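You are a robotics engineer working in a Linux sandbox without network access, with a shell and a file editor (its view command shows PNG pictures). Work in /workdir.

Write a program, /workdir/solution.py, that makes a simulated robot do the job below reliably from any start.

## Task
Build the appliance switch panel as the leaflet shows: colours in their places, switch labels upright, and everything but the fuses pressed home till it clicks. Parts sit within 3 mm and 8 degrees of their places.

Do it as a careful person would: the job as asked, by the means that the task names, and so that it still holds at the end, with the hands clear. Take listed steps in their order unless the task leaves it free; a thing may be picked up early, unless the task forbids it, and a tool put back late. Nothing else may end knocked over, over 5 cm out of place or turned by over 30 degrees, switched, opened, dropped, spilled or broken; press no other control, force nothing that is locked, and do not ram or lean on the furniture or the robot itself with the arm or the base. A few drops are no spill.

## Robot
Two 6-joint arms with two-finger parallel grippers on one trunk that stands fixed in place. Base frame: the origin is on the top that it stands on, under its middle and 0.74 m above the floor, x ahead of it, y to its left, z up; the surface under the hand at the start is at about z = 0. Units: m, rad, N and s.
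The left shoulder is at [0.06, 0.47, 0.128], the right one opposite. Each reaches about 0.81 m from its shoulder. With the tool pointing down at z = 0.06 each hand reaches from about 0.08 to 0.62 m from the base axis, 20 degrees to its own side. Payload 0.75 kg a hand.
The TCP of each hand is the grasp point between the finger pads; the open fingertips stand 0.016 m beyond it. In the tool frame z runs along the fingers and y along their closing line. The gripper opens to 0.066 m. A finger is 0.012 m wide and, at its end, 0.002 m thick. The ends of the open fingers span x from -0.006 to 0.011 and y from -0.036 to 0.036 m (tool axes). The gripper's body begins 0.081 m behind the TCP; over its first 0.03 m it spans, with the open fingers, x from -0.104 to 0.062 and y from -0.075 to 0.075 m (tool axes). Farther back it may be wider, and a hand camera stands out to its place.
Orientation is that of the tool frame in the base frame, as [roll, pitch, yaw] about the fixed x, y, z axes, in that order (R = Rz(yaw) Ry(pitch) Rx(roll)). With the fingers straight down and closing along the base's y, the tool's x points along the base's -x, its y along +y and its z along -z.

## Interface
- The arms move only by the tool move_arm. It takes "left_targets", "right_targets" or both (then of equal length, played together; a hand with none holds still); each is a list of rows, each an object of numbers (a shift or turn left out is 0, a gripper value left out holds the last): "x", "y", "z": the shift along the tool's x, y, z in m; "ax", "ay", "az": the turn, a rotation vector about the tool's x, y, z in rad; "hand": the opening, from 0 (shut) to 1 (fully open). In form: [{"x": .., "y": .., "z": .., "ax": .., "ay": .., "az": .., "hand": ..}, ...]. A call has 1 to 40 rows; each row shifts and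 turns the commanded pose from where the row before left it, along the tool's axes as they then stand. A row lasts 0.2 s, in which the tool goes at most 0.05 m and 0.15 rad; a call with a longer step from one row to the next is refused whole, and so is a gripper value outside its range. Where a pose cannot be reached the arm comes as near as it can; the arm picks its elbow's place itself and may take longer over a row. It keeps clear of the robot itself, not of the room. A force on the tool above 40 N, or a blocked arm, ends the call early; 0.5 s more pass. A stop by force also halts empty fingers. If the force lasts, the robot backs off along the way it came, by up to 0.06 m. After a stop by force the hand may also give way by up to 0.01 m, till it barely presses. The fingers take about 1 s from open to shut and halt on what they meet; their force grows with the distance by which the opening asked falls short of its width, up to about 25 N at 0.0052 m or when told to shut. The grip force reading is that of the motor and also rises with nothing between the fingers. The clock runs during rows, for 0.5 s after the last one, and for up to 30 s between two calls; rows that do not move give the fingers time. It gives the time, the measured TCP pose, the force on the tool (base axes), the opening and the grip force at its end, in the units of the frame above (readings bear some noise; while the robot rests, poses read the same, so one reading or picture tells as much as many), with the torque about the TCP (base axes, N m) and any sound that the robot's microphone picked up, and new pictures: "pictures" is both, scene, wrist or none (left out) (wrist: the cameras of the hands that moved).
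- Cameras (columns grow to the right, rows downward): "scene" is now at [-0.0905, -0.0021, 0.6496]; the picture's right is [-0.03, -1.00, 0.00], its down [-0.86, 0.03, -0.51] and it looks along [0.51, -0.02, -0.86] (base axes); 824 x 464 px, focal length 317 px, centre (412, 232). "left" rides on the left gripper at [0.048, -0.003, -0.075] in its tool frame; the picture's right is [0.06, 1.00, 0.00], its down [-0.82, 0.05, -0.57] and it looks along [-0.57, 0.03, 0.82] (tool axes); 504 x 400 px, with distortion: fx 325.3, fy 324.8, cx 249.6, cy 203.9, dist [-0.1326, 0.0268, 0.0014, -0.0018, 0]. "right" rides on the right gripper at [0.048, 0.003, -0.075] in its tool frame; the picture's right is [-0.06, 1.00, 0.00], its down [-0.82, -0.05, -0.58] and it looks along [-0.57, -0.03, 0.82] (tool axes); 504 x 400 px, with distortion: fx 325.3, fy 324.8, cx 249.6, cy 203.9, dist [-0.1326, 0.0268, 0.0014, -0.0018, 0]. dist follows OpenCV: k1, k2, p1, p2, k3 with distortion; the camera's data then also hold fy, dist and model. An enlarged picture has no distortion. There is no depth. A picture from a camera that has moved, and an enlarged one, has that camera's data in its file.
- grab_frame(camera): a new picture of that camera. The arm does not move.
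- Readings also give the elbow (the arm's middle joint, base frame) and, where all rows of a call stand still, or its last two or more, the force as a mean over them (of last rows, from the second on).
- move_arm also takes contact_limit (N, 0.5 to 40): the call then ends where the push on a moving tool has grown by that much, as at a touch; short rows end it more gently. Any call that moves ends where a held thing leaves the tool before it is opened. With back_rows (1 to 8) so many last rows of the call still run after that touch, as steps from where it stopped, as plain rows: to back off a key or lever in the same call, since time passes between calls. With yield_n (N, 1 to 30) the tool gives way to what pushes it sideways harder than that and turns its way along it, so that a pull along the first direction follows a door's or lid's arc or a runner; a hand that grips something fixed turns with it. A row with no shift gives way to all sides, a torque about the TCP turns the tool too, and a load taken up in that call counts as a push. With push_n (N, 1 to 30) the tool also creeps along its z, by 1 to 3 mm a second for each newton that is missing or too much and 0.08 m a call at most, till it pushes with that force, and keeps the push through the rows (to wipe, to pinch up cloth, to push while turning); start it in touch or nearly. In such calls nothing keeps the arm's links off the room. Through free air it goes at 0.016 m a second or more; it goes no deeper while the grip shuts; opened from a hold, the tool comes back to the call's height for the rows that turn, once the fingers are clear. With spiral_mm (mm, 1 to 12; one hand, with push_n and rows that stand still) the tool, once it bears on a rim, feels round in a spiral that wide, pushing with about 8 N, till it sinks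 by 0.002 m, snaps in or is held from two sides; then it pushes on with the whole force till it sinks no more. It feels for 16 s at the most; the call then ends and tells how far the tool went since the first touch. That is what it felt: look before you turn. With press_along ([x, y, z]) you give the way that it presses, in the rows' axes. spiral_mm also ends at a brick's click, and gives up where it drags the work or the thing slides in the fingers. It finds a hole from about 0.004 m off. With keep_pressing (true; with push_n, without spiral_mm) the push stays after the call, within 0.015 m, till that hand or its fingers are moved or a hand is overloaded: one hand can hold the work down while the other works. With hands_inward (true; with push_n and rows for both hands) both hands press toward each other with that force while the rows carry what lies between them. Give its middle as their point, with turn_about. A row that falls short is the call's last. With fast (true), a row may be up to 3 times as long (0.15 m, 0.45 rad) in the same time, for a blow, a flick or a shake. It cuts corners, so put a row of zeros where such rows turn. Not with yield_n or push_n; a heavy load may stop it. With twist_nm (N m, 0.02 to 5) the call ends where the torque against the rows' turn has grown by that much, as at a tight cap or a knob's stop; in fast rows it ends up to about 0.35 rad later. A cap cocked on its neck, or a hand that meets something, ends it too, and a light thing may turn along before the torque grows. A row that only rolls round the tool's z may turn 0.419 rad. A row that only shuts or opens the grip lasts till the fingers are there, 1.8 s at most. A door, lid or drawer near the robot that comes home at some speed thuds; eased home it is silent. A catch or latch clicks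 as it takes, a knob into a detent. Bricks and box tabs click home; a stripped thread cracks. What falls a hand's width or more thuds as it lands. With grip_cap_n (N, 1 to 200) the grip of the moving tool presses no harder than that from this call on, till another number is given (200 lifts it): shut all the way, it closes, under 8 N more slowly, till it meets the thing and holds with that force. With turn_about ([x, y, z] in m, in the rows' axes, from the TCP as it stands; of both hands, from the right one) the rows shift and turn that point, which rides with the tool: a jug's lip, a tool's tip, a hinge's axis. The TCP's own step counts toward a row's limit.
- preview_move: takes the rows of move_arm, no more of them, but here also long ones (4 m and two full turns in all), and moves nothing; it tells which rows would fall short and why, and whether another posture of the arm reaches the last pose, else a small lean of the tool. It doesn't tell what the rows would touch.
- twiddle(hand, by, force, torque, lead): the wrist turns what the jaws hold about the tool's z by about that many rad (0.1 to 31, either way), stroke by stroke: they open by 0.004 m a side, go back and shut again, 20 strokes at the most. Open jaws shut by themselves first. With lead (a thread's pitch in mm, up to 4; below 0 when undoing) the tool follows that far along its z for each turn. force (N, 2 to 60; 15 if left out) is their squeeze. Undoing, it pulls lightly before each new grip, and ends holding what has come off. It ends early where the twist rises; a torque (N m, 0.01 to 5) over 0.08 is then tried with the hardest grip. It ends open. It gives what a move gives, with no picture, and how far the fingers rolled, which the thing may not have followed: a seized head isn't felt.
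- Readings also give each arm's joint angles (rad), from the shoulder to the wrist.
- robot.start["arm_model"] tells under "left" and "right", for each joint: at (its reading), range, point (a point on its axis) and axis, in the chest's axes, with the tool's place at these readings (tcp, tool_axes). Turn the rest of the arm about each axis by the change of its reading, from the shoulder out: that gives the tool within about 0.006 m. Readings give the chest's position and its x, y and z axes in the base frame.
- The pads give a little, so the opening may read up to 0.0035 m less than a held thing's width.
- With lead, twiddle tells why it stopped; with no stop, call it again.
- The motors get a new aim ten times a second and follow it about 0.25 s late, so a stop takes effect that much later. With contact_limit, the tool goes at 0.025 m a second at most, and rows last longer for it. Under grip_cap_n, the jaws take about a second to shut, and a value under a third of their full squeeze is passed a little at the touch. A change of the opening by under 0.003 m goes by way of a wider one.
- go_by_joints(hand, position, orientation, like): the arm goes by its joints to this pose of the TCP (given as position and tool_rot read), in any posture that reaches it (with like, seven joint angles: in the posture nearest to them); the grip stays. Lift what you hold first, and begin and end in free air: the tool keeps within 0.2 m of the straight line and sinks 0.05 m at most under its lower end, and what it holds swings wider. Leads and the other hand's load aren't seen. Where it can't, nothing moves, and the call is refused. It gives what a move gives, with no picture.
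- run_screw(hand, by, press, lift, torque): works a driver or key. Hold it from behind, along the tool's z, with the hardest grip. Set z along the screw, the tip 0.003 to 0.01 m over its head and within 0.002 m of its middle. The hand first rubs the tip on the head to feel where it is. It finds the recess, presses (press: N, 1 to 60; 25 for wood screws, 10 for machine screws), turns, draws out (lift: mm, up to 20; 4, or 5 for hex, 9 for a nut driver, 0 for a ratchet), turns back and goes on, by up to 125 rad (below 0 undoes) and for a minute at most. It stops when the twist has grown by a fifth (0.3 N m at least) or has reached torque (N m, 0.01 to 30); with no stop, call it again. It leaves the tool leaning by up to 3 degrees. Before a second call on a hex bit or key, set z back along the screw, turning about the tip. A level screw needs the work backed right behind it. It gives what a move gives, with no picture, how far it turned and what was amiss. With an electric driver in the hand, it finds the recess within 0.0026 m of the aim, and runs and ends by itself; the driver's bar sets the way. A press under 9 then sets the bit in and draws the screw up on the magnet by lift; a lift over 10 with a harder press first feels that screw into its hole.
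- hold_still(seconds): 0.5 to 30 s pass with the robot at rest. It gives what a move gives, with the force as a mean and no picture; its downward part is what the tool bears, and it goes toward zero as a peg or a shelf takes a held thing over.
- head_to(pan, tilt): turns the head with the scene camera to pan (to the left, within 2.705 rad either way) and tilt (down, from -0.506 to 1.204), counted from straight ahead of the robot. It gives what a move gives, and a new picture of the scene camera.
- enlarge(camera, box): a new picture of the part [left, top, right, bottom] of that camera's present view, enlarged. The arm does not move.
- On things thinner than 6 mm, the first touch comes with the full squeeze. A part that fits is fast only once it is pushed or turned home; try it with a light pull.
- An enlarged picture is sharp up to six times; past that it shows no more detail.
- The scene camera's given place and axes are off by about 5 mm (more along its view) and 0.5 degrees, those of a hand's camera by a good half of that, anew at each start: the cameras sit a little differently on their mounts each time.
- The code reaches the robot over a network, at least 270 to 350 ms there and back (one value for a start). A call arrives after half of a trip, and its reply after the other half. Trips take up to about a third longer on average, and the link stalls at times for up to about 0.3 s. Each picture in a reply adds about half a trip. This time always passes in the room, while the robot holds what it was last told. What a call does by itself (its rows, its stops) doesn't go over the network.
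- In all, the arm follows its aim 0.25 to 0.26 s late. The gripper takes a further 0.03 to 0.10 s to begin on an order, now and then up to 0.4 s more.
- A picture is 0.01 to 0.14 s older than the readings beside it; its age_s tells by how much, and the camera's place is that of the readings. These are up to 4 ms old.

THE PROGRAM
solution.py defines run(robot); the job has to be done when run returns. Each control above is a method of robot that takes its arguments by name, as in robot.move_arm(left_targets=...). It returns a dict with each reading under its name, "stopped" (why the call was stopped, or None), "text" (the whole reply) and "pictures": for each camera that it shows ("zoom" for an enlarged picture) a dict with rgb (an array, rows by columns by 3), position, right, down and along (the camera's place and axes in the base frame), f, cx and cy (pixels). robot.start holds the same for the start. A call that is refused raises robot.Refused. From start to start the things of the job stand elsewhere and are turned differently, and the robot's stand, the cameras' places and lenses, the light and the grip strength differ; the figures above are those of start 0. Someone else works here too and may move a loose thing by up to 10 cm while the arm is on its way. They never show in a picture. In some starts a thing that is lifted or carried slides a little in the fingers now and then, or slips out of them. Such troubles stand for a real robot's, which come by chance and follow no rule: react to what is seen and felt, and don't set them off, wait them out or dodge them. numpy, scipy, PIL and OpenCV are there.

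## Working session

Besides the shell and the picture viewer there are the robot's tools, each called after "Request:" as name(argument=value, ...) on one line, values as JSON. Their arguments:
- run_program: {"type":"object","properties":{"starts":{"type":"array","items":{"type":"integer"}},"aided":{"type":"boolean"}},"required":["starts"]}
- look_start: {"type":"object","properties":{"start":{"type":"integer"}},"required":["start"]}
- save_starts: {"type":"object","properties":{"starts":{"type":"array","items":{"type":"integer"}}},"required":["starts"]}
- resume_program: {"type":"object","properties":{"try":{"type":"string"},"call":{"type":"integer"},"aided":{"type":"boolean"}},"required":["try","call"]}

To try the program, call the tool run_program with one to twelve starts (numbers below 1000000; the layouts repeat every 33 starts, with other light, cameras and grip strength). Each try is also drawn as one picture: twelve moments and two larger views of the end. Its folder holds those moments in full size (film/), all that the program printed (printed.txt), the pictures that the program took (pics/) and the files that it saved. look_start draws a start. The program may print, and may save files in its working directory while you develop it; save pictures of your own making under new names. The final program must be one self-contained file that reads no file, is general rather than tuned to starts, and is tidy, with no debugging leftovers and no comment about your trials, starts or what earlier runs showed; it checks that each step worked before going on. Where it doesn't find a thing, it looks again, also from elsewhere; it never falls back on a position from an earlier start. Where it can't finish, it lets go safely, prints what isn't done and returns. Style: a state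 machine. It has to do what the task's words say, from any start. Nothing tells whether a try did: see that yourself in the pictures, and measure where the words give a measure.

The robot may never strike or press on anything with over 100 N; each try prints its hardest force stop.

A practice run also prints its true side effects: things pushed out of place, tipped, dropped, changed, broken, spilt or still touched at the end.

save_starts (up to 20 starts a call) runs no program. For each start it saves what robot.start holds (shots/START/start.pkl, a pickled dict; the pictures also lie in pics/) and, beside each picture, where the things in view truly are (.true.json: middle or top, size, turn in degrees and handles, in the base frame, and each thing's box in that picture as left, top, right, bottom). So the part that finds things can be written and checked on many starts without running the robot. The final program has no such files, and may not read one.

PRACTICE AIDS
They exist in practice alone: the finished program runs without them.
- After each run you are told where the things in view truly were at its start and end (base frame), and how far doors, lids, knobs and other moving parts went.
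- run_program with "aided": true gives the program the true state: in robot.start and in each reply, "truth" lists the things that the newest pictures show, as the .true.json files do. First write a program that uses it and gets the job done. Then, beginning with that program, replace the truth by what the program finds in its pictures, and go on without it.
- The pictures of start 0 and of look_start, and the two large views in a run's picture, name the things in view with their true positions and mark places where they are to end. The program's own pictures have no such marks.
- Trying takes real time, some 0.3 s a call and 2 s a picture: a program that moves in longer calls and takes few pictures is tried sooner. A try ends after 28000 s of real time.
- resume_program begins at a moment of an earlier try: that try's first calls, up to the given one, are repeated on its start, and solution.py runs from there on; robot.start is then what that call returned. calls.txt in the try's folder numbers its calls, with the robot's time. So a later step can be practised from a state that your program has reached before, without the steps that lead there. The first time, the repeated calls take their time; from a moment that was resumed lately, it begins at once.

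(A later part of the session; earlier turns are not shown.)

```bash
cd /workdir && cat src/c_vision.py && cat dev/vt.py
```

```text
# ---------------------------------------------------------------- edge models

class Shape:
    """A rigid thing as edges that a camera can see and convex solids that hide edges. Built in mm."""

    def __init__(self, spacing):
        self.spacing = spacing
        self.rows = np.zeros((0, 17))
        self.walls = []
        self.solids = []
        self.corners = []
        self.count = 0

    def _add(self, points, along, face_a, face_b, bright, weight):
        n = len(points)
        parts = [np.broadcast_to(p, (n, 3)) for p in (np.asarray(points) * MM, along, face_a, face_b, bright)]
        self.rows = np.vstack([self.rows, np.column_stack(parts + [np.full(n, weight), np.full(n, self.count)])])
        self.count += 1

    def line(self, a, b, face_a, face_b, bright=(0, 0, 0), weight=1.0, count=None):
        """A straight edge between two faces; bright points to its brighter side where that is known."""
        a, b = np.array(a, float), np.array(b, float)
        n = count or max(2, round(norm(b - a) / self.spacing))
        share = (np.arange(n) + 1.0) / (n + 1)
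        self._add(a + share[:, None] * (b - a), unit(b - a), face_a, face_b, bright, weight)

    def rect(self, centre, size, faces=((0, 1), (0, 1)), bright=0, weight=1.0, rot=None):
        """A level rectangle between two faces, each given by the outward and upward part of its normal."""
        rot = np.eye(3) if rot is None else rot
        half = np.array([size[0], size[1], 0.0]) / 2
        for out, side in ((EX, EY), (-EX, EY), (EY, EX), (-EY, EX)):
            self.line(centre + rot @ ((out - side) * half), centre + rot @ ((out + side) * half),
                      *(rot @ (out * a + EZ * b) for a, b in faces), rot @ out * bright, weight)

    def ring(self, centre, diameter, faces=((0, 1), (0, 1)), bright=0, weight=1.0):
        n = max(12, round(math.pi * diameter / self.spacing))
        angle = (np.arange(n) + 0.5) * 2 * math.pi / n
        out = np.column_stack([np.cos(angle), np.sin(angle), np.zeros(n)])
        self._add(centre + out * diameter / 2, np.cross(EZ, out), *(out * a + EZ * b for a, b in faces),
                  out * bright, weight)

    def posts(self, size, low, high, weight=1.0, bevel=0.0):
        """The four upright edges of a box, each split in two by a bevel."""
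        for sx, sy in product((-1, 1), repeat=2):
            x, y, slant = sx * size[0] / 2, sy * size[1] / 2, unit(np.array([sx, sy, 0.0]))
            edges = [(x, y - sy * bevel, EX * sx, slant), (x - sx * bevel, y, slant, EY * sy)]
            for x, y, face_a, face_b in edges if bevel else [(x, y, EX * sx, EY * sy)]:
                self.line((x, y, low), (x, y, high), face_a, face_b, weight=weight)

    def wall(self, diameter, low, high, weight=1.0, at=(0, 0)):
        """The wall of an upright cylinder, whose outline depends on the viewpoint."""
        n = max(2, round((high - low) / self.spacing))
        heights = low + (np.arange(n) + 1.0) / (n + 1) * (high - low)
        self.walls.append((np.array([at[0], at[1], 0.0]) * MM, diameter / 2 * MM, heights * MM, weight, self.count))
        self.count += 2

    def tier(self, size, low, high, under=0.0, over=0.0, weight=1.0, at=(0, 0)):
        """A drum (size is its diameter) or a box with bevels at its foot and top; None leaves that end bare."""
        rim = self.ring if np.isscalar(size) else self.rect
        size, slant, levels = np.array(size, float), math.sqrt(0.5), []
        for z, bevel, up in ((low, under, -1), (high, over, 1)):
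            if bevel:
                rim((*at, z), size - 2 * bevel, ((0, up), (slant, slant * up)), weight=weight)
                rim((*at, z - up * bevel), size, ((1, 0), (slant, slant * up)), weight=weight)
            elif bevel is not None:
                rim((*at, z), size, ((0, up), (1, 0)), weight=weight)
            levels += [(z, size - 2 * (bevel or 0)), (z - up * (bevel or 0), size)]
        if size.ndim:
            self.posts(size, levels[1][0], levels[3][0], weight, min(over or under or 0, 0.5))
            outline = np.array(list(product((-0.5, 0.5), repeat=2)))
        else:
            self.wall(size, levels[1][0], levels[3][0], weight, at)
            outline = np.array([(math.cos(a), math.sin(a)) for a in np.arange(16) * math.pi / 8]) / 2
        self.solid([(*(point + at), z) for z, width in levels for point in outline * width])

    def solid(self, points):
        points = np.asarray(points, float) * MM
        self.solids.append(np.unique(ConvexHull(points).equations.round(7), axis=0))
        self.corners.append(points)

    def box(self, size, low, high, at=(0, 0)):
        self.solid([(at[0] + sx * size[0] / 2, at[1] + sy * size[1] / 2, z)
                    for sx, sy, z in product((-1, 1), (-1, 1), (low, high))])

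    def edges(self, eye):
        """Rows of point, direction, two faces, bright side, weight and edge number that face the eye."""
        sight = unit(eye - self.rows[:, :3])
        facing = np.sort([(sight * self.rows[:, 6:9]).sum(1), (sight * self.rows[:, 9:12]).sum(1)], axis=0)
        alike = (self.rows[:, 6:9] * self.rows[:, 9:12]).sum(1)
        rows = self.rows.copy()
        rows[(facing[0] > 0.1) & (alike > 0.5) & (alike < 0.9), 15] *= 0.25
        found = [rows[facing[1] > np.where(alike > 0.9, 0.12, 0.0)]]
        for at, radius, heights, weight, number in self.walls:
            away = norm((eye - at)[:2])
            if away < 1.2 * radius:
                continue
            for k, sign in enumerate((-1, 1)):
                angle = math.atan2(*(eye - at)[1::-1]) + sign * math.acos(radius / away)
                rows = np.zeros((len(heights), 17))
                rows[:, :3] = at + radius * np.array([math.cos(angle), math.sin(angle), 0]) + heights[:, None] * EZ
                rows[:, 3:6], rows[:, 15], rows[:, 16] = EZ, weight, number + k
                found.append(rows)
        return np.vstack(found)

    def hides(self, eye, points, margin):
        """Which of the points lie behind the solids, grown by margin, as seen from the eye."""
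        hidden = np.zeros(len(points), bool)
        rays = points - eye
        for planes in self.solids:
            rate = rays @ planes[:, :3].T
            rate[np.abs(rate) < 1e-12] = 1e-12
            reach = -(planes[:, :3] @ eye + planes[:, 3] - margin) / rate
            enter = np.where(rate < 0, reach, 0).max(1)
            hidden |= enter < np.minimum(np.where(rate > 0, reach, 9).min(1), 1)
        return hidden


class View:
    """A picture with its lens and the frame of its camera (x right, y down, z ahead)."""

    def __init__(self, picture, frame):
        self.rgb = np.ascontiguousarray(picture["rgb"])
        self.soft = cv2.GaussianBlur(self.rgb.astype(np.float32), (0, 0), 0.7)
        self.focal = np.array([picture["f"], picture.get("fy", picture["f"])], float)
        self.centre = np.array([picture["cx"], picture["cy"]], float) - 0.5
        self.dist = np.array(picture["dist"], float) if picture.get("dist") is not None else np.zeros(5)
        self.size = np.array(self.rgb.shape[1::-1])
        self.frame = frame
        self._maps = None

    @property
    def eye(self):
        return self.frame[:3, 3]

    def project(self, points):
        local = (np.atleast_2d(points) - self.eye) @ self.frame[:3, :3]
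        x, y = np.clip(local[:, :2] / np.maximum(local[:, 2:], 1e-4), -4, 4).T
        k1, k2, p1, p2, _ = self.dist
        r2 = x * x + y * y
        radial = 1 + k1 * r2 + k2 * r2 * r2
        bent = np.column_stack([x * radial + 2 * p1 * x * y + p2 * (r2 + 2 * x * x),
                                y * radial + p1 * (r2 + 2 * y * y) + 2 * p2 * x * y])
        return bent * self.focal + self.centre

    def rays(self, pixels):
        plain = (np.atleast_2d(pixels) - self.centre) / self.focal
        plain = cv2.undistortPoints(plain[:, None, :].astype(np.float64), np.eye(3), self.dist)[:, 0]
        return unit(np.column_stack([plain, np.ones(len(plain))])) @ self.frame[:3, :3].T

    def on_level(self, pixels, height):
        rays = self.rays(pixels)
        return self.eye + rays * (height - self.eye[2]) / np.minimum(rays[:, 2:], -1e-3)

    def inside(self, pixels, border=3):
        return ((pixels > border) & (pixels < self.size - 1 - border)).all(-1)

    def colours(self, pixels):
        pixels = np.asarray(pixels, np.float32)
        grid = pixels.reshape(len(pixels), -1, 2)
        out = cv2.remap(self.soft, grid[..., 0], grid[..., 1], cv2.INTER_LINEAR, borderMode=cv2.BORDER_REPLICATE)
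        return out.reshape(pixels.shape[:-1] + (3,))

    def edge_maps(self):
        """How edge-like each pixel is across twelve directions: brightening, then either way."""
        if self._maps is None:
            gx, gy = (cv2.Sobel(self.soft, -1, *d, ksize=3, scale=1 / 8) for d in ((1, 0), (0, 1)))
            floor = edge_floor(self.soft.mean(2))
            total = np.sqrt((gx * gx + gy * gy).mean(2)) + 1e-3
            rising, falling, either = [], [], []
            for angle in np.arange(12) * math.pi / 12:
                slope = gx * math.cos(angle) + gy * math.sin(angle)
                size = np.sqrt((slope * slope).mean(2))
                like = (size / total) ** 8 * size ** 2 / (size ** 2 + 2 * floor ** 2)
                up = slope.sum(2) > 0
                for maps, layer in ((rising, like * up), (falling, like * ~up), (either, like)):
                    maps.append(cv2.GaussianBlur(layer.astype(np.float32), (0, 0), 1.6))
            self._maps = np.array(rising + falling + either)
        return self._maps


def edge_floor(brightness):
    return 1.0 + 0.016 * brightness


class Trace:
    """The edge points of a shape that one view should show, and where the picture has edges near them."""

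    def __init__(self, view, shape, frame, blockers=()):
        eye = carry(inverse(frame), view.eye)
        rows = shape.edges(eye)
        rows = rows[~shape.hides(eye, rows[:, :3], -0.25 * MM)]
        points = carry(frame, rows[:, :3])
        keep = view.inside(view.project(points)) & ((points - view.eye) @ view.frame[:3, 2] > 0.02)
        for other, place, margin in blockers:
            back = inverse(place)
            keep[keep] = ~other.hides(carry(back, view.eye), carry(back, points[keep]), margin)
        self.view, self.rows = view, rows[keep]
        self.place(frame)

    def place(self, frame):
        view, rot = self.view, frame[:3, :3]
        self.points = carry(frame, self.rows[:, :3])
        self.pixels = view.project(self.points)
        run = view.project(self.points + self.rows[:, 3:6] @ rot.T * 1e-4) - self.pixels
        self.along = unit(run)
        self.across = self.along[:, ::-1] * (1, -1)
        side = view.project(self.points + self.rows[:, 12:15] @ rot.T * 1e-4) - self.pixels
        self.sign = np.sign((side * self.across).sum(1).round(9))
        self.weight = self.rows[:, 15]

    def measure(self, reach):
        """Offset to the likeliest edge within reach pixels of each point, and how clear that edge is."""
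        steps = np.arange(-math.ceil(reach) - 2, math.ceil(reach) + 2.1, 0.5)
        line = self.pixels[:, None] + steps[None, :, None] * self.across[:, None]
        profile = sum(self.view.colours(line + k * self.along[:, None]) for k in (-1.5, 0, 1.5)) / 3
        slope = profile[:, 2:] - profile[:, :-2]
        size = np.sqrt((slope * slope).mean(2))
        floor = edge_floor(profile[:, 1:-1].mean(2))
        left, mid, right = size[:, :-2], size[:, 1:-1], size[:, 2:]
        offset = steps[2:-2] + 0.25 * (left - right) / np.minimum(left - 2 * mid + right, -1e-6)
        clear = mid ** 2 / (mid ** 2 + 2 * floor[:, 1:-1] ** 2) * (mid >= left) * (mid > right)
        clear *= self.sign[:, None] * slope[:, 1:-1].sum(2) >= 0
        merit = clear * (mid + 1e-6) ** 0.3 * np.exp(-(steps[2:-2] / reach) ** 2) * (np.abs(offset) < reach + 0.5)
        best = (np.arange(len(merit)), merit.argmax(1))
        found = merit[best] > 0
        return offset[best] * found, clear[best] * found

    def slopes(self, pivot):
        """Pixels across each edge for a shift of the shape and a turn about the pivot."""
        view = self.view
        local = (self.points - view.eye) @ view.frame[:3, :3]
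        side = self.across * view.focal / local[:, 2:]
        shift = np.column_stack([side, -(side * local[:, :2]).sum(1) / local[:, 2]]) @ view.frame[:3, :3].T
        return np.hstack([shift, np.cross(self.points - pivot, shift)])


class Fit:
    """A fitted frame, the share of its expected edges that were found and what they tell about it."""

    def __init__(self, frame, share=0.0, count=0, told=None):
        self.frame, self.share, self.count = frame, share, count
        self.told = np.zeros((6, 6)) if told is None else told


def belief(shift, angle, axes=None):
    """The information matrix of a guess that is good to these spreads along and about the axes."""
    axes = np.kron(np.eye(2), np.eye(3) if axes is None else axes)
    spread = np.r_[np.broadcast_to(shift, 3), np.broadcast_to(angle, 3)]
    return axes @ np.diag(spread ** -2.0) @ axes.T


def refine(views, shape, frame, trust, guess=None, blockers=(), reaches=(5, 3, 2, 1.5)):
    """Moves the frame till the shape's edges lie on those of the views; trust ties it to the guess."""
    guess = frame if guess is None else guess
    fit = Fit(frame)
    for reach in reaches:
        traces = [t for t in (Trace(v, shape, frame, blockers) for v in views) if len(t.rows)]
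        if not traces:
            return Fit(frame)
        for _ in range(3):
            slopes = np.vstack([t.slopes(frame[:3, 3]) for t in traces])
            offset, clear = np.hstack([t.measure(reach) for t in traces])
            weight = np.hstack([t.weight for t in traces])
            step, pull = np.zeros(6), trust @ gap(frame, guess)
            for _ in range(4):
                miss = offset - slopes @ step
                scale = 0.3 * reach
                vote = weight * clear / (1 + (miss / scale) ** 2) ** 1.5 / (3 * scale) ** 2
                told = (slopes.T * vote) @ slopes
                step = np.linalg.solve(told + trust, (slopes.T * vote) @ offset + pull)
            frame = nudged(frame, step)
            for trace in traces:
                trace.place(frame)
        hit = np.minimum(1.5 * clear, 1) * np.exp(-(miss / 1.2) ** 2)
        fit = Fit(frame, float(hit @ weight / weight.sum()), len(weight), told)
    return fit


def slide(view, shape, frame, blockers, reach):
    """The best score of the shape's edges when slid up to reach pixels, and the frame swung there."""
    trace = Trace(view, shape, frame, blockers)
    if len(trace.rows) < 12:
        return 0.0, frame
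    pick = np.linspace(0, len(trace.rows) - 1, min(len(trace.rows), 260)).astype(int)
    sign = trace.sign[pick]
    across = trace.across[pick] * np.where(sign < 0, -1, 1)[:, None]
    layer = np.round(np.arctan2(across[:, 1], across[:, 0]) * 12 / math.pi).astype(int) % 24
    layer = np.where(sign == 0, 24 + layer % 12, layer)
    maps, reach = view.edge_maps(), int(reach)
    score = np.zeros((2 * reach + 1, 2 * reach + 1), np.float32)
    width, height = view.size
    for (u, v), k, weight in zip(np.round(trace.pixels[pick]).astype(int), layer, trace.weight[pick]):
        u0, v0 = max(u - reach, 0), max(v - reach, 0)
        u1, v1 = min(u + reach + 1, width), min(v + reach + 1, height)
        score[v0 - v + reach:v1 - v + reach, u0 - u + reach:u1 - u + reach] += weight * maps[k, v0:v1, u0:u1]
    dv, du = np.unravel_index(score.argmax(), score.shape)
    middle = trace.pixels.mean(0)
    before, after = view.rays([middle, middle + (du - reach, dv - reach)])
    swing = pose(view.eye) @ pose(rot=turn(np.cross(before, after))) @ pose(-view.eye)
    return float(score.max() / trace.weight[pick].sum()), swing @ frame


def search(views, shape, guess, trust, reach, blockers=(), rolls=(0,), depths=(0,), starts=None, keep=3):
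    """Finds the shape near the guess: slides it over the first view, then refines the best places."""
    view, tried = views[0], []
    for start, roll, depth in product(starts or [guess], rolls, depths):
        sight = unit(start[:3, 3] - view.eye)
        tried.append(slide(view, shape, nudged(start, np.r_[sight * depth, sight * roll]), blockers, reach))
    tried.sort(key=lambda t: -t[0])
    fits = [refine(views, shape, frame, trust, guess, blockers) for _, frame in tried[:keep]]
    return max(fits, key=lambda f: f.share)


import json,glob,pickle,sys
from PIL import Image
for f in ('a_geom','b_kin','c_vision'): exec(open(f'/workdir/src/{f}.py').read())
def loadpic(run,n):
    d=glob.glob(f'/workdir/runs/{run}*')[0]
    f=glob.glob(f'{d}/pics/{n:03d}_*.png')[0]
    p=json.load(open(f[:-4]+'.json')); p['rgb']=np.array(Image.open(f).convert('RGB')); return p
def camframe(p):
    R=np.column_stack([p['right'],p['down'],p['along']]); u,_,vt=np.linalg.svd(R); return pose(p['position'],u@vt)
def loadview(run,n):
    p=loadpic(run,n); return View(p,camframe(p))
def overlay(view,items,k=2,crop=False,text=''):
    im=cv2.resize(view.rgb,None,fx=k,fy=k,interpolation=cv2.INTER_CUBIC)
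    im=(255*(im/255.)**0.75).astype(np.uint8); allp=[]
    for it in items:
        shape,frame=it[:2]; bl=it[2] if len(it)>2 else ()
        t=Trace(view,shape,frame,bl)
        if not len(t.rows): continue
        off,cl=t.measure(1.5); allp.append(t.pixels)
        for p,o,c in zip(t.pixels,off,cl):
            q=(p+.5)*k-.5
            cv2.circle(im,tuple(np.round(q*16).astype(int)),12,(0,255,255) if c>.4 and abs(o)<1 else (255,0,255),-1,cv2.LINE_AA,4)
    if crop and allp:
        P=np.vstack(allp)*k; a=np.maximum(P.min(0)-25,0).astype(int); b=(P.max(0)+25).astype(int); im=im[a[1]:b[1],a[0]:b[0]].copy()
    cv2.putText(im,text,(3,14),0,.45,(255,255,0),1,cv2.LINE_AA)
    return im
def sheet(ims,out='/workdir/dev/m.png',W=1800):
    x=y=h=0; pos=[]
    for im in ims:
        if x+im.shape[1]>W: x=0;y+=h;h=0
        pos.append((x,y)); x+=im.shape[1]; h=max(h,im.shape[0])
    S=np.zeros((y+h,max(p[0]+i.shape[1] for p,i in zip(pos,ims)),3),np.uint8)
    for (x,y),im in zip(pos,ims): S[y:y+im.shape[0],x:x+im.shape[1]]=im
    Image.fromarray(S).save(out)
def fitdims(mk,D,keys,views,frames,trust=None,reaches=(4,3,2,2,1.5,1.5,1.5),sig=2.0,blockers=None):
    D=dict(D); D0=dict(D); frames=list(frames); nk=len(keys)
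    trust=belief(.02,10*DEG) if trust is None else trust
    for reach in reaches:
        s=mk(D); ss=[mk({**D,k:D[k]+1e-4}) for k in keys]
        n=nk+6*len(views); H=np.zeros((n,n)); g=np.zeros(n); rs=[]
        for i,(V,F) in enumerate(zip(views,frames)):
            bl=blockers[i] if blockers else ()
            t=Trace(V,s,F,bl); off,cl=t.measure(reach); J=np.zeros((len(off),n))
            J[:,nk+6*i:nk+6*i+6]=t.slopes(F[:3,3])
            for j,s2 in enumerate(ss):
                t2=Trace(V,s2,F,bl)
                if len(t2.rows)==len(t.rows): J[:,j]=((t2.pixels-t.pixels)*t.across).sum(1)/1e-4
            w=t.weight*cl/(1+(off/(.5*reach))**2)**1.5
            H+=(J.T*w)@J; g+=(J.T*w)@off; H[nk+6*i:nk+6*i+6,nk+6*i:nk+6*i+6]+=trust
            rs.append(np.sqrt((w*off**2).sum()/w.sum()))
        H[:nk,:nk]+=np.eye(nk)/sig**2; g[:nk]+=np.array([D0[k]-D[k] for k in keys])/sig**2
        x=np.linalg.solve(H,g)
        for j,k in enumerate(keys): D[k]+=x[j]
        frames=[nudged(F,x[nk+6*i:nk+6*i+6]) for i,F in enumerate(frames)]
    sd=np.sqrt(np.diag(np.linalg.inv(H)))
    print('  '.join(f'{k}={D[k]:.2f}({sd[j]:.2f})' for j,k in enumerate(keys)),' rms',np.round(rs,2))
    return D,frames
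SH={'left':np.array([.06,.47,.128]),'right':np.array([.06,-.47,.128])}
def loadlog(run): return pickle.load(open(glob.glob(f'/workdir/runs/{run}*/log.pkl')[0],'rb'))
def rpose(d,a): return pose(d[a+'_position'],Rotation.from_euler('xyz',d[a+'_tool_rot']).as_matrix())
def rjoints(d,a): return np.array(d[a+'_joint angles'])[[0,1,3,4,5,6]]*([-1,1,1,-1,1,-1] if a=='left' else 1)
np.set_printoptions(linewidth=200,suppress=True,precision=3)
def runpics(run):
    "pairs of (log entry, camera name, View) in order"
    d=glob.glob(f'/workdir/runs/{run}*')[0]; L=loadlog(run)
    fs=sorted(glob.glob(d+'/pics/*.png'),key=lambda f:int(f.split('/')[-1].split('_')[0])); out=[]; i=0
    groups={}
    for f in fs: groups.setdefault(int(f.split('/')[-1].split('_')[0]),[]).append(f)
    ents=[e for e in L if e['pics']]; last=None; k=0; keys=sorted(groups)
    for e in L:
        if 'left_position' in e: last=e
        if e['pics']:
            for f in groups[keys[k]]:
                cam=f.split('_')[-1][:-4]; out.append((e,last,cam,f))
            k+=1
    return out
def fview(f,e,cam):
    p=dict(e['pics'][cam]); p['rgb']=np.array(Image.open(f).convert('RGB')); return View(p,camframe(p))
def scat(x,y,c=None,title='',w=300,h=260):
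    x=np.array(x,float);y=np.array(y,float); im=np.full((h,w,3),255,np.uint8)
    if len(x)==0: return im
    x0,x1,y0,y1=x.min(),x.max()+1e-9,y.min(),y.max()+1e-9
    tp=lambda a,b:(int(10+(a-x0)/(x1-x0)*(w-20)),int(h-22-(b-y0)/(y1-y0)*(h-44)))
    cv2.line(im,tp(x0,0),tp(x1,0),(190,190,190)); cv2.line(im,tp(0,y0),tp(0,y1),(190,190,190))
    for i in range(len(x)): cv2.circle(im,tp(x[i],y[i]),2,(0,0,0) if c is None else [(0,0,255),(255,0,0),(0,160,0),(200,140,0)][int(c[i])],-1)
    cv2.putText(im,f'{title} y {y0:.3g}..{y1:.3g}',(3,12),0,.42,(0,0,0)); cv2.putText(im,f'x {x0:.3g}..{x1:.3g}',(3,h-4),0,.42,(0,0,0)); cv2.rectangle(im,(0,0),(w-1,h-1),(0,0,0))
    return im
def grav(sh,q):
    T,P,A=links(sh,q); tau=np.zeros(6)
    for m,c,first in((.8,(P[1]+P[2])/2,1),(.6,(P[2]+P[3])/2,2),(.2,P[4],2),(.9,P[4]+.08*T[:3,2],5)):
        for j in range(first+1): tau[j]+=np.cross(c-P[j],[0,0,-9.81*m])@A[j]
    return tau
U=np.array([1e3,1e3,1e3,1/DEG,1/DEG,1/DEG])
```

```bash
cd /workdir && cat dev/dims0.py dev/dims1.py dev/lib0.py dev/t3.py dev/a5.py dev/f2.py
```

```text
D=dict(hx=144,hy=176,hz=50,bx=184,by=220,bz=8,cutx=35,cuty=120,row=37.5,labx=9.4,laby=27,
 yx=46,yy=150,yz=8,yhole=18.6,yrx=32.6,yry=20.6,piny=68,pinx=10,big=8.6,small=6.6,strx=3.4,stry=23,stro=20.9,
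 cx=52,cy=156,cz=13,chole=22,crx=34,cry=22,
 bstem=18,bz1=20,bfl=26,bz2=22.5,bcol=21,bz3=35.5,bneck=15.5,bz4=41,bbore=11,
 sx=32,sy=20,sz1=20,sfx=38,sfy=25,sz2=22.5,sbx=33,sby=21,sz3=35.5,rx=26,ry=17,rz=38.3,rt=7,barx=4,bary=15,baro=9.5,
 fd=10,fl=38,fcap=8,fbody=9.8,ftop=8.4,cd=22,cl=20,ctop=20)
SLOTS=(45,15,-15,-45)
def housing(D):
    s=Shape(3.0)
    s.rect((0,0,0),(D['hx'],D['hy']),wall=1); s.box((D['hx'],D['hy']),D['bz']-D['hz'],0)
    for x in(-D['row'],D['row']): s.rect((x,0,0),(D['cutx'],D['cuty']),bright=1)
    for y in SLOTS: s.rect((0,y,0),(D['labx'],D['laby']),bright=-1,weight=2)
    s.rect((0,0,D['bz']-D['hz']),(D['bx'],D['by']),wall=1,weight=.5)
    s.posts((D['hx'],D['hy']),D['bz']-D['hz'],-3,weight=.5)
    return s
def yoke(D,fuse):
    s=Shape(2.0); z=D['yz']; sz=(D['yx'],D['yy'])
    s.rect((0,0,z),sz,wall=1); s.rect((0,0,0),sz,face=-1,wall=1,weight=.5); s.box(sz,0,z)
    for y in SLOTS:
        if fuse: s.ring((0,y,z),D['yhole'])
        else: s.rect((0,y,z),(D['yrx'],D['yry']))
        s.rect((-D['stro'],y,z),(D['strx'],D['stry']))
    for sg in(1,-1):
        s.ring((0 if fuse else D['pinx'],sg*D['piny'],z),D['big'] if (sg>0)==fuse else D['small'])
    return s
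def cover(D,fuse):
    s=Shape(2.0); z=D['cz']; sz=(D['cx'],D['cy'])
    s.rect((0,0,z),sz,wall=1,bright=-1); s.rect((0,0,0),sz,face=-1,wall=1,weight=.5); s.box(sz,0,z); s.posts(sz,0,z)
    for y in SLOTS:
        if fuse: s.ring((0,y,z),D['chole'],bright=1)
        else: s.rect((0,y,z),(D['crx'],D['cry']),bright=1)
    return s
def barrel(D):
    s=Shape(1.0)
    for d,a,b in((D['bstem'],0,D['bz1']),(D['bfl'],D['bz1'],D['bz2']),(D['bcol'],D['bz2'],D['bz3']),(D['bneck'],D['bz3'],D['bz4'])):
        s.wall(d,a,b); s.drum(d,a,b)
        if b!=D['bz1']: s.ring((0,0,b),d,wall=1)
        if a in(0,D['bz1']): s.ring((0,0,a),d,face=-1,wall=1)
    s.ring((0,0,D['bz4']),D['bbore'])
    return s
def switch(D):
    s=Shape(1.0)
    for sz,a,b in(((D['sx'],D['sy']),0,D['sz1']),((D['sfx'],D['sfy']),D['sz1'],D['sz2']),((D['sbx'],D['sby']),D['sz2'],D['sz3'])):
        s.posts(sz,a,b); s.box(sz,a,b)
        if b!=D['sz1']: s.rect((0,0,b),sz,wall=1)
        if a in(0,D['sz1']): s.rect((0,0,a),sz,face=-1,wall=1)
    R=turn(-EY*D['rt']*DEG); c=np.array([0,0,D['rz']])
    s.rect(c,(D['rx'],D['ry']),rot=R,wall=1); s.rect(c+R@EX*D['baro'],(D['barx'],D['bary']),rot=R,bright=-1,weight=2)
    s.solid([c+R@np.array([a*D['rx']/2,b*D['ry']/2,z]) for a,b,z in product((-1,1),(-1,1),(0,-6))])
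    return s
def fuse(D):
    s=Shape(0.8)
    s.wall(D['fd'],0,D['fcap']); s.wall(D['fbody'],D['fcap'],D['fl']-D['fcap']); s.wall(D['fd'],D['fl']-D['fcap'],D['fl']-1); s.drum(D['fd'],0,D['fl']-.5)
    for z in(0.5,D['fcap'],D['fl']-D['fcap']): s.ring((0,0,z),D['fd'],face=-1,wall=1)
    s.ring((0,0,D['fl']),D['ftop']); s.ring((0,0,D['fl']-.8),D['fd'],wall=1)
    return s
def cap(D):
    s=Shape(1.0)
    s.wall(D['cd'],0,D['cl']-1); s.drum(D['cd'],0,D['cl']-.6); s.ring((0,0,0),D['cd'],face=-1,wall=1); s.ring((0,0,D['cl']),D['ctop']); s.ring((0,0,D['cl']-1),D['cd'],wall=1)
    return s
D=dict(hx=142,hy=176,hz=49,bx=180,by=220,bz=8,sx0=-37,sw=36,sl=120,fx0=37,fw=35,fl_=120,labx=9.2,laby=27.2,pinh=11,pinb=8,pins=5.4,pinc=1.5,px0=-28,px1=37,
 bstem=17.7,bc0=1.0,bz1=22,bfl=26,bz2=24,bc1=.4,bcol=21,bz3=36,bc2=.7,bneck=16,bz4=41.4,bc3=.7,bbore=10.8,bc4=.7,
 sx=31.8,sy=19.8,sc0=1.0,sz1=22,sfx=38,sfy=25,sz2=24,sc1=.4,sbx=32,sby=22,sz3=35.5,sc2=.7,rx=26,ry=16.6,rz=38.3,rt=5.7,barx=4,bary=15,baro=9.5,
 fd=10,fl=38,f1=7.5,f2=30.5,fbody=9.8,fc=1,cd=22,cl=20,cc=1,cc0=.5)
SLOTS=(45,15,-15,-45); TOP=((0,1),(1,0))
def housing(D):
    s=Shape(3.0)
    s.rect((0,0,0),(D['hx'],D['hy']),TOP); s.box((D['hx'],D['hy']),D['bz']-D['hz'],0)
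    s.rect((D['sx0'],0,0),(D['sw'],D['sl']),bright=1); s.rect((D['fx0'],0,0),(D['fw'],D['fl_']),bright=1)
    for y in SLOTS: s.rect((0,y,0),(D['labx'],D['laby']),bright=-1,weight=2)
    s.rect((0,0,D['bz']-D['hz']),(D['bx'],D['by']),TOP,weight=.5)
    s.spacing=1.5
    for x,y,d in((D['px1'],68,'pinb'),(D['px1'],-68,'pins'),(D['px0'],68,'pins'),(D['px0'],-68,'pinb')):
        s.tier(D[d],0,D['pinh'],None,D['pinc'],weight=.3,at=(x,y))
    return s
def barrel(D):
    s=Shape(1.0)
    s.tier(D['bstem'],0,D['bz1'],D['bc0'],None); s.tier(D['bfl'],D['bz1'],D['bz2'],D['bc1'],D['bc1']); s.tier(D['bcol'],D['bz2'],D['bz3'],None,D['bc2']); s.tier(D['bneck'],D['bz3'],D['bz4'],None,D['bc3'])
    s.ring((0,0,D['bz4']-D['bc4']),D['bbore'],((-.7,.7),(-.7,.7)),bright=1); s.ring((0,0,D['bz4']),D['bbore']+2*D['bc4'],((0,1),(-.7,.7)))
    return s
def switch(D):
    s=Shape(1.0)
    s.tier((D['sx'],D['sy']),0,D['sz1'],D['sc0'],None); s.tier((D['sfx'],D['sfy']),D['sz1'],D['sz2'],D['sc1'],D['sc1']); s.tier((D['sbx'],D['sby']),D['sz2'],D['sz3'],None,D['sc2'])
    R=turn(-EY*D['rt']*DEG); c=np.array([0,0,D['rz']])
    s.rect(c,(D['rx'],D['ry']),TOP,rot=R); s.rect(c+R@EX*D['baro'],(D['barx'],D['bary']),rot=R,bright=-1,weight=2)
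    s.solid([c+R@np.array([a*D['rx']/2,b*D['ry']/2,z]) for a,b,z in product((-1,1),(-1,1),(0,-6))])
    return s
def fuse(D):
    s=Shape(0.8)
    s.tier(D['fd'],0,D['f1'],D['fc'],None,weight=.5); s.tier(D['fbody'],D['f1'],D['f2'],None,None); s.tier(D['fd'],D['f2'],D['fl'],None,D['fc'])
    for z in(D['f1'],D['f2']): s.ring((0,0,z),D['fd'],((1,0),(1,0)))
    return s
def cap(D):
    s=Shape(1.0); s.tier(D['cd'],0,D['cl'],D['cc0'],D['cc']); return s
def fingers(w):
    s=Shape(0.8); h=w*500
    for sg in(1,-1):
        P=lambda x,y,z:np.array([x,sg*(h+y),z])
        A,B,O,C,Dv=P(8.67,-.13,16),P(-1.22,-.2,16),P(8.67,1.5,16),P(17.5,22.6,-30),P(-17.8,4.42,-30)
        s.line(A,B,EX,EX,bright=EZ,count=12); s.line(A,O,EX,EX,bright=EZ,count=3)
        s.line(O,O+(C-O)*.5,EX,EX,bright=EZ,count=24); s.line(B,B+(Dv-B)*.7,EX,EX,bright=-EX,count=24)
    return s
def jaws(w):
    s=Shape(1); h=w*500
    for sg in(1,-1):
        s.solid([(x,sg*(h+y),z) for x,y,z in[(8.7,-.1,16),(-1.2,-.2,16),(8.7,1.5,16),(-1.2,1.5,16),(23.3,7.4,-60),(23.3,36.4,-60),(-28.6,7.4,-60),(-28.6,36.4,-60)]])
        s.box((44,80),-70,-37,at=(-1,sg*(h+45)))
    return s
import numpy as np, pickle, time
from scipy.spatial.transform import Rotation as Rot
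def Rx(a): return Rot.from_rotvec([a,0,0]).as_matrix()
def Ry(a): return Rot.from_rotvec([0,a,0]).as_matrix()
def Rz(a): return Rot.from_rotvec([0,0,a]).as_matrix()
DOWN=np.diag([-1.,1,-1])
def toolR(yaw,tilt=0):
    "camera looks toward heading yaw; tilt>0 swings the fingertips toward that heading"
    return Rz(np.radians(yaw))@Ry(-np.radians(tilt))@DOWN
class Bot:
    def __init__(s,robot):
        s.robot=robot; s.r=robot.start; s.log=[]; s.n=0
        s.cmd={a:s.pose(a) for a in('left','right')}
        s.note('start',{},s.r)
    def pose(s,a):
        return np.array(s.r[a+'_position']),Rot.from_euler('xyz',s.r[a+'_tool_rot']).as_matrix()
    def note(s,name,kw,r):
        d={k:v for k,v in r.items() if k not in('pictures',)}
        d['pics']={c:{k:v for k,v in p.items() if k!='rgb'} for c,p in (r.get('pictures') or {}).items()}
        d['call']=name; d['kw']=kw; d['n']=s.n; d['cmd']=dict(s.cmd)
        s.log.append(d)
    def call(s,name,**kw):
        r=getattr(s.robot,name)(**kw); s.n+=1
        if 'left_position' in r: s.r=r
        s.note(name,kw,r); return r
    def save(s): pickle.dump(s.log,open('log.pkl','wb'))
    def rows(s,a,p,R,step=0.04,turn=0.13,hand=None,nmin=1):
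        p0,R0=s.cmd[a]; p=np.array(p,float)
        w=Rot.from_matrix(R0.T@R).as_rotvec()
        n=max(nmin,int(np.ceil(max(np.linalg.norm(p-p0)/step,np.linalg.norm(w)/turn))))
        out=[];Rc=R0
        for i in range(n):
            d=Rc.T@(p-p0)/n
            row=dict(x=d[0],y=d[1],z=d[2],ax=w[0]/n,ay=w[1]/n,az=w[2]/n)
            if hand is not None: row['hand']=hand
            out.append({k:float(v) for k,v in row.items()}); Rc=Rc@Rot.from_rotvec(w/n).as_matrix()
        s.cmd[a]=(p,R)
        return out
    def go(s,a,p,R=None,pic=None,still=0,step=0.04,hand=None,quiet=False,**kw):
        if R is None: R=s.cmd[a][1]
        rows=s.rows(a,p,R,step=step,hand=hand)+[{}]*still
        while len(rows)>40:
            s.call('move_arm',**{a+'_targets':rows[:40]}); rows=rows[40:]
        if pic: kw['pictures']=pic
        r=s.call('move_arm',**{a+'_targets':rows},**kw)
        pm,Rm=s.pose(a)
        if not quiet: print(s.n,a,'cmd',np.round(p,4),'err mm',np.round((pm-p)*1000,1),'rot deg',np.round(np.degrees(Rot.from_matrix(Rm@R.T).as_rotvec()),2),'F',r[a+'_contact_force'],r['stopped'] or '')
        return r
    def zoom(s,cam,box): return s.call('enlarge',camera=cam,box=[float(b) for b in box])
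    def zoom_at(s,cam,P,k):
        pic=s.call('grab_frame',camera=cam)['pictures'][cam] if False else None
CAMP={'left':np.array([0.048,-0.003,-0.075]),'right':np.array([0.048,0.003,-0.075])}
def look(b,a,P,yaw,tilt,dist,k=3,ang=20,pics=True):
    "target at angle ang (deg) from the tool's z, dist from the camera"
    R=toolR(yaw,tilt); d=np.array([-np.sin(np.radians(ang)),0,np.cos(np.radians(ang))])
    p=np.array(P)-R@(CAMP[a]+dist*d)
    cur=b.cmd[a][0]
    zz=max(p[2],0.12)
    if np.linalg.norm(cur[:2]-p[:2])>0.03 or True:
        b.go(a,[cur[0],cur[1],max(cur[2],zz)],quiet=True)
        b.go(a,[p[0],p[1],zz],R,quiet=True)
    r=b.go(a,p,R,pic='wrist',still=2)
    c=r['pictures'][a]; v=np.array(P)-c['position']; z=v@c['along']
    u=c['cx']+c['f']*(v@c['right'])/z; w=c['cy']+c['f']*(v@c['down'])/z
    for kk in np.atleast_1d(k):
        hw,hh=252/kk,200/kk
        u2=min(max(u,hw),504-hw); w2=min(max(w,hh),400-hh)
        b.zoom(a,[u2-hw,w2-hh,u2+hw,w2+hh])
def run(robot):
    b=Bot(robot)
    for a,sg in(('left',1),('right',-1)):
        o='right' if a=='left' else 'left'
        b.go(o,[0.3,-sg*0.35,0.2],toolR(0),quiet=True)
        b.go(a,[0.25,sg*0.38,0.14],toolR(0,-15),quiet=True,pic='wrist')
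        for h in(0.75,0.5,0.3,0.15,0.0):
            r=b.call('move_arm',**{a+'_targets':[{'hand':h},{},{}]},pictures='wrist'); print(h,r[a+'_grip_width'],r[a+'_grip_force'])
            if h in(0.5,0.15): b.zoom(a,[168,100,336,233])
        r=b.call('move_arm',**{a+'_targets':[{'hand':1},{},{}]})
        b.go(a,[0.3,sg*0.1,0.16],toolR(-sg*90,10),quiet=True)
        P=np.array([0.31,sg*0.02,0.11])
        b.go(a,P,toolR(-sg*90,10),pic='wrist')
        for ax in range(3):
            for k,d in enumerate([1]*6+[-1]*9+[1]*3):
                P=P+np.eye(3)[ax]*d*0.0015*(1+(ax==2))
                b.go(a,P,pic='wrist' if k in(5,14) else None)
        for k,d in enumerate([1,2,3,4,3,2,1,0,-1,-2,-3,-4]):
            b.go(a,P,toolR(-sg*90+d*.7,10),pic='wrist' if k in(3,11) else None)
        for k,d in enumerate([1,2,3,4,3,2,1,0,-1,-2,-3,-4]):
            b.go(a,P,toolR(-sg*90,10+d*.7),pic='wrist' if k in(3,11) else None)
        for y,ti,p in[(-90,25,[.33,.04,.13]),(-45,10,[.3,.05,.14]),(0,0,[.28,.05,.15]),(45,0,[.28,.02,.16]),(90,-10,[.3,0,.16]),(90,-25,[.33,0.0,.14]),(45,0,[.28,.02,.16]),(-45,0,[.3,.05,.14]),(-135,0,[.36,.08,.14]),(-180,0,[.38,.06,.14]),(-90,0,[.33,.15,.2]),(-90,15,[.33,.3,.2]),(-130,15,[.5,.3,.2]),(-50,15,[.15,.25,.2]),(-90,10,[.33,.1,.15])]:
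            b.go(a,[p[0],sg*p[1],p[2]],toolR(sg*y,ti),pic='wrist')
        b.go(a,[0.3,sg*0.35,0.2],toolR(0),quiet=True)
    b.save()
exec(open('/workdir/dev/vt.py').read())
from scipy.optimize import least_squares
out=pickle.load(open('/workdir/dev/a4.pkl','rb'))
U=np.array([1e3,1e3,1e3,1/DEG,1/DEG,1/DEG])
def grav(sh,q):
    T,P,A=links(sh,q); tau=np.zeros(6)
    for m,c,first in((.8,(P[1]+P[2])/2,1),(.6,(P[2]+P[3])/2,2),(.2,P[4],2),(.9,P[4]+.08*T[:3,2],5)):
        for j in range(first+1): tau[j]+=np.cross(c-P[j],[0,0,-9.81*m])@A[j]
    return tau
for (run,a),rec in out.items():
    sh=SH[a]
    giv=[inverse(r['tool'])@r['cam'] for r in rec]; g0=giv[0]; gm=nudged(g0,np.mean([gap(g0,g) for g in giv],0))
    print(run,a,'mount scatter',np.std([gap(gm,g) for g in giv],0)*U,'mean',gm[:3,3]*1e3)
    for src in('tool','cam'):
        qs=[solve_joints(sh,r['tool'] if src=='tool' else r['cam']@inverse(gm),r['q'][5]) for r in rec]
        qc=[solve_joints(sh,r['cmd'],r['q'][5]) for r in rec]
        def pred(x,i):
            q=qs[i]; dq=x[:6]+x[6:12]*grav(sh,q)+x[22:28]*np.tanh((q-qc[i])/.004)
            return links(sh,q+dq)[0]@nudged(gm,x[12:18])
        def res(x,raw=False):
            H=flat_pose(.335+x[18],x[19],.049+x[20],x[21]); R=[]
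            for i,r in enumerate(rec):
                Ct=H@inverse(r['hous'])@r['cam']; Cp=pred(x,i); tip=inverse(gm)
                R.append(gap(Cp@tip,Ct@tip)*U)
            R=np.array(R)
            if raw: return R
            return np.r_[(R/[.4,.4,.4,.15,.15,.15]).ravel(),x[:6]/.04,x[6:12]/.02,x[12:15]/.004,x[15:18]/.006,x[18:21]/[.01,.01,.001],x[21]/.002,x[22:28]/bl]
        for bl in (1e-5,.01):
            if src=='tool' and bl>1e-4: continue
            x=least_squares(res,np.zeros(28),loss='soft_l1').x; R=res(x,True)
            print('  ',src,bl,'rms',R.std(0).round(2),'off',(x[:6]/DEG).round(1),'k',(x[6:12]*1e3).round(0),'bl',(x[22:28]*1e3).round(0),'m',(x[12:18]*U).round(1),'H',(x[18:21]*1e3).round(1))
    if run=='006_start7' and a=='left': print(R.round(1))
    print('   raw err',np.abs(res(np.zeros(28),True)).max(0))
exec(open('/workdir/dev/vt.py').read()); exec(open('/workdir/dev/dims0.py').read())
res=pickle.load(open('/workdir/dev/f1.pkl','rb'))
D.update(cutx=36,cuty=122,row=38,crx=35,cry=23)
for k,mk,keys in [('fy',lambda D:yoke(D,True),'yx yy yz yhole piny big small strx stry stro'),('sy',lambda D:yoke(D,False),'yx yy yz yrx yry piny pinx big small strx stry stro'),
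  ('h',housing,'hx hy hz bx by cutx cuty row labx laby'),('fc',lambda D:cover(D,True),'cx cy cz chole'),('sc',lambda D:cover(D,False),'cx cy cz crx cry')]:
    vs=[v for kk,v in res if kk==k]; Vs=[loadview(*v) for v in vs]
    D2,fr=fitdims(mk,D,keys.split(),Vs,[res[k,v] for v in vs])
    if k=='h':
        print([ (f[:3,3]*1e3).round(1) for f in fr])
        ims=[overlay(V,[(mk(D2),f)],1) for V,f in zip(Vs,fr)]
ims=ims[:1]+ims[4:5]+ims[-3:-1]
for name,mk,keys,items in [
 ('barrel',barrel,'bstem bz1 bz2 bcol bz3 bneck bz4 bbore',[(flat_pose(.302,.408),'005',51),(flat_pose(.082,.123),'005',71),(flat_pose(.082,.123),'005',76),(flat_pose(.302,.408),'004',52),(flat_pose(.302,.408),'004',53)]),
 ('switch',switch,'sx sy sz1 sfy sz2 sbx sby sz3 rx ry rz rt barx bary baro',[(flat_pose(.369,.443,0,-67*DEG),'005',56),(flat_pose(.369,.443,0,-67*DEG),'005',61),(flat_pose(.369,.443,0,-67*DEG),'005',51),(flat_pose(.239,.101,0,90*DEG),'005',66),(flat_pose(.239,.101,0,90*DEG),'005',44),(flat_pose(.369,.443,0,-67*DEG),'004',57)]),
 ('fuse',fuse,'fd fcap fbody ftop',[(flat_pose(.279,-.433),'005',13),(flat_pose(.279,-.433),'004',41),(flat_pose(.279,-.433),'004',38)]),
 ('cap',cap,'cl ctop',[(flat_pose(.21,-.103),'005',18),(flat_pose(.211,-.407),'004',39),(flat_pose(.211,-.407),'004',37)])]:
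    Vs=[];fr=[]
    for g,r,n in items:
        V=loadview(r,n); f=search([V],mk(D),g,belief(.004,2*DEG),60,rolls=np.arange(-4,5,2)*DEG,depths=np.arange(-9,10,3)*MM); Vs.append(V); fr.append(f.frame)
    D2,fr=fitdims(mk,D,keys.split(),Vs,fr,trust=belief(.004,1*DEG),reaches=(6,5,4,3,3,2,2,2))
    ims+=[overlay(V,[(mk(D2),f)],2,True) for V,f in zip(Vs,fr)]
sheet(ims,W=2020)
```

View /workdir/start0/pics/000_scene.png

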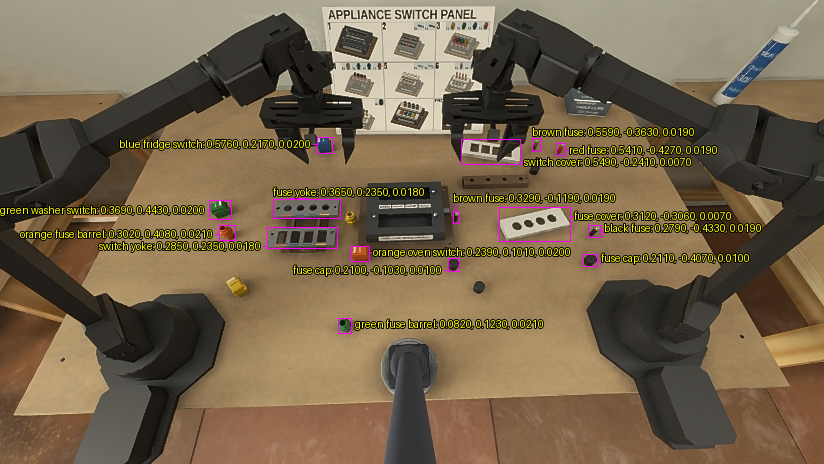

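```bash
cd /workdir && ls runs/005_start0 runs/006_start0 | head -30; ls runs/005_start0/pics | tr '\n' ' ' | sed 's/[0-9a-z_]*\.json //g'; cat runs/006_start0/calls.txt | head -8; ls shots/0 shots/0/pics; cat shots/0/pics/000_scene.true.json | head -c 3000
```

```text
runs/005_start0:
calls.txt
film
film.png
log.pkl
pics
printed.txt
solution.py

runs/006_start0:
calls.txt
film
film.png
log.pkl
pics
printed.txt
solution.py
000_left.png 000_right.png 000_scene.png 002_right.png 003_zoom.png 004_zoom.png 005_zoom.png 007_zoom.png 012_right.png 013_zoom.png 017_right.png 018_zoom.png 022_right.png 026_right.png 030_right.png 034_right.png 035_zoom.png 038_right.png 040_zoom.png 043_right.png 044_zoom.png 050_left.png 051_zoom.png 055_left.png 056_zoom.png 060_left.png 061_zoom.png 065_left.png 066_zoom.png 070_left.png 071_zoom.png 075_left.png 076_zoom.png 080_left.png 084_left.png 088_left.png 091_left.png 1 1.9 s move_arm
2 4.1 s move_arm
3 6.0 s move_arm
4 7.8 s move_arm
5 8.2 s enlarge
6 10.0 s move_arm
7 11.8 s move_arm
8 12.3 s enlarge
shots/0:
pics
start.pkl

shots/0/pics:
000_left.json
000_left.png
000_left.true.json
000_right.json
000_right.png
000_right.true.json
000_scene.json
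000_scene.png
000_scene.true.json
{"time_s": 0.0, "things": [{"name": "brown fuse", "centre": [0.559, -0.363, 0.019], "size": [0.01, 0.01, 0.038], "yaw": 42.0, "tilt": 0, "foot_top_z": [0.0, 0.038], "box": [532, 138, 540, 151]}, {"name": "black fuse", "centre": [0.279, -0.433, 0.019], "size": [0.01, 0.01, 0.038], "yaw": -34.0, "tilt": 0, "foot_top_z": [0.0, 0.038], "box": [588, 225, 600, 237]}, {"name": "brown fuse", "centre": [0.329, -0.119, 0.019], "size": [0.01, 0.01, 0.038], "yaw": 108.0, "tilt": 0, "foot_top_z": [0.0, 0.038], "box": [453, 211, 459, 223]}, {"name": "red fuse", "centre": [0.541, -0.427, 0.019], "size": [0.01, 0.01, 0.038], "yaw": 38.0, "tilt": 0, "foot_top_z": [0.0, 0.038], "box": [556, 143, 565, 155]}, {"name": "fuse yoke", "centre": [0.365, 0.235, 0.018], "size": [0.15, 0.046, 0.008], "yaw": -90.0, "tilt": 0, "foot_top_z": [0.014, 0.022], "box": [273, 199, 340, 218]}, {"name": "fuse cover", "centre": [0.312, -0.306, 0.007], "size": [0.156, 0.052, 0.013], "yaw": 102.0, "tilt": 0, "foot_top_z": [0.0, 0.013], "box": [499, 207, 570, 241]}, {"name": "switch yoke", "centre": [0.285, 0.235, 0.018], "size": [0.15, 0.046, 0.008], "yaw": -90.0, "tilt": 0, "foot_top_z": [0.014, 0.022], "box": [267, 227, 337, 248]}, {"name": "switch cover", "centre": [0.549, -0.241, 0.007], "size": [0.156, 0.052, 0.013], "yaw": 76.0, "tilt": 0, "foot_top_z": [0.0, 0.013], "box": [461, 139, 520, 164]}, {"name": "orange oven switch", "centre": [0.239, 0.101, 0.02], "size": [0.025, 0.038, 0.04], "yaw": 0.0, "tilt": 0, "foot_top_z": [0.0, 0.04], "box": [351, 246, 369, 261]}, {"name": "orange fuse barrel", "centre": [0.302, 0.408, 0.021], "size": [0.026, 0.026, 0.041], "yaw": -27.0, "tilt": 0, "foot_top_z": [0.0, 0.041], "box": [219, 225, 235, 240]}, {"name": "fuse cap", "centre": [0.21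, -0.103, 0.01], "size": [0.022, 0.022, 0.02], "yaw": 5.0, "tilt": 0, "foot_top_z": [0.0, 0.02], "box": [448, 258, 459, 271]}, {"name": "blue fridge switch", "centre": [0.576, 0.217, 0.02], "size": [0.025, 0.038, 0.04], "yaw": 7.0, "tilt": 0, "foot_top_z": [0.0, 0.04], "box": [317, 137, 332, 153]}, {"name": "blue fuse barrel", "centre": [0.658, 0.31, 0.021], "size": [0.026, 0.026, 0.041], "yaw": -176.0, "tilt": 0, "foot_top_z": [0.0, 0.041]}, {"name": "fuse cap", "centre": [0.211, -0.407, 0.01], "size": [0.022, 0.022, 0.02], "yaw": -100.0, "tilt": 0, "foot_top_z": [0.0, 0.02], "box": [583, 254, 597, 266]}, {"name": "green washer switch", "centre": [0.369, 0.443, 0.02], "size": [0.025, 0.038, 0.04], "yaw": -157.0, "tilt": 0, "foot_top_z": [0.0, 0.04], "box": [209, 200, 231, 219]}, {"name": "green fuse barrel", "centre": [0.082, 0.123, 0.021], "size": [0.026, 0.026, 0.041], "yaw": -157.0, "tilt": 0, "foot_top_z": [0.0, 0.041], "box": [338, 318, 351, 333]}]}
```

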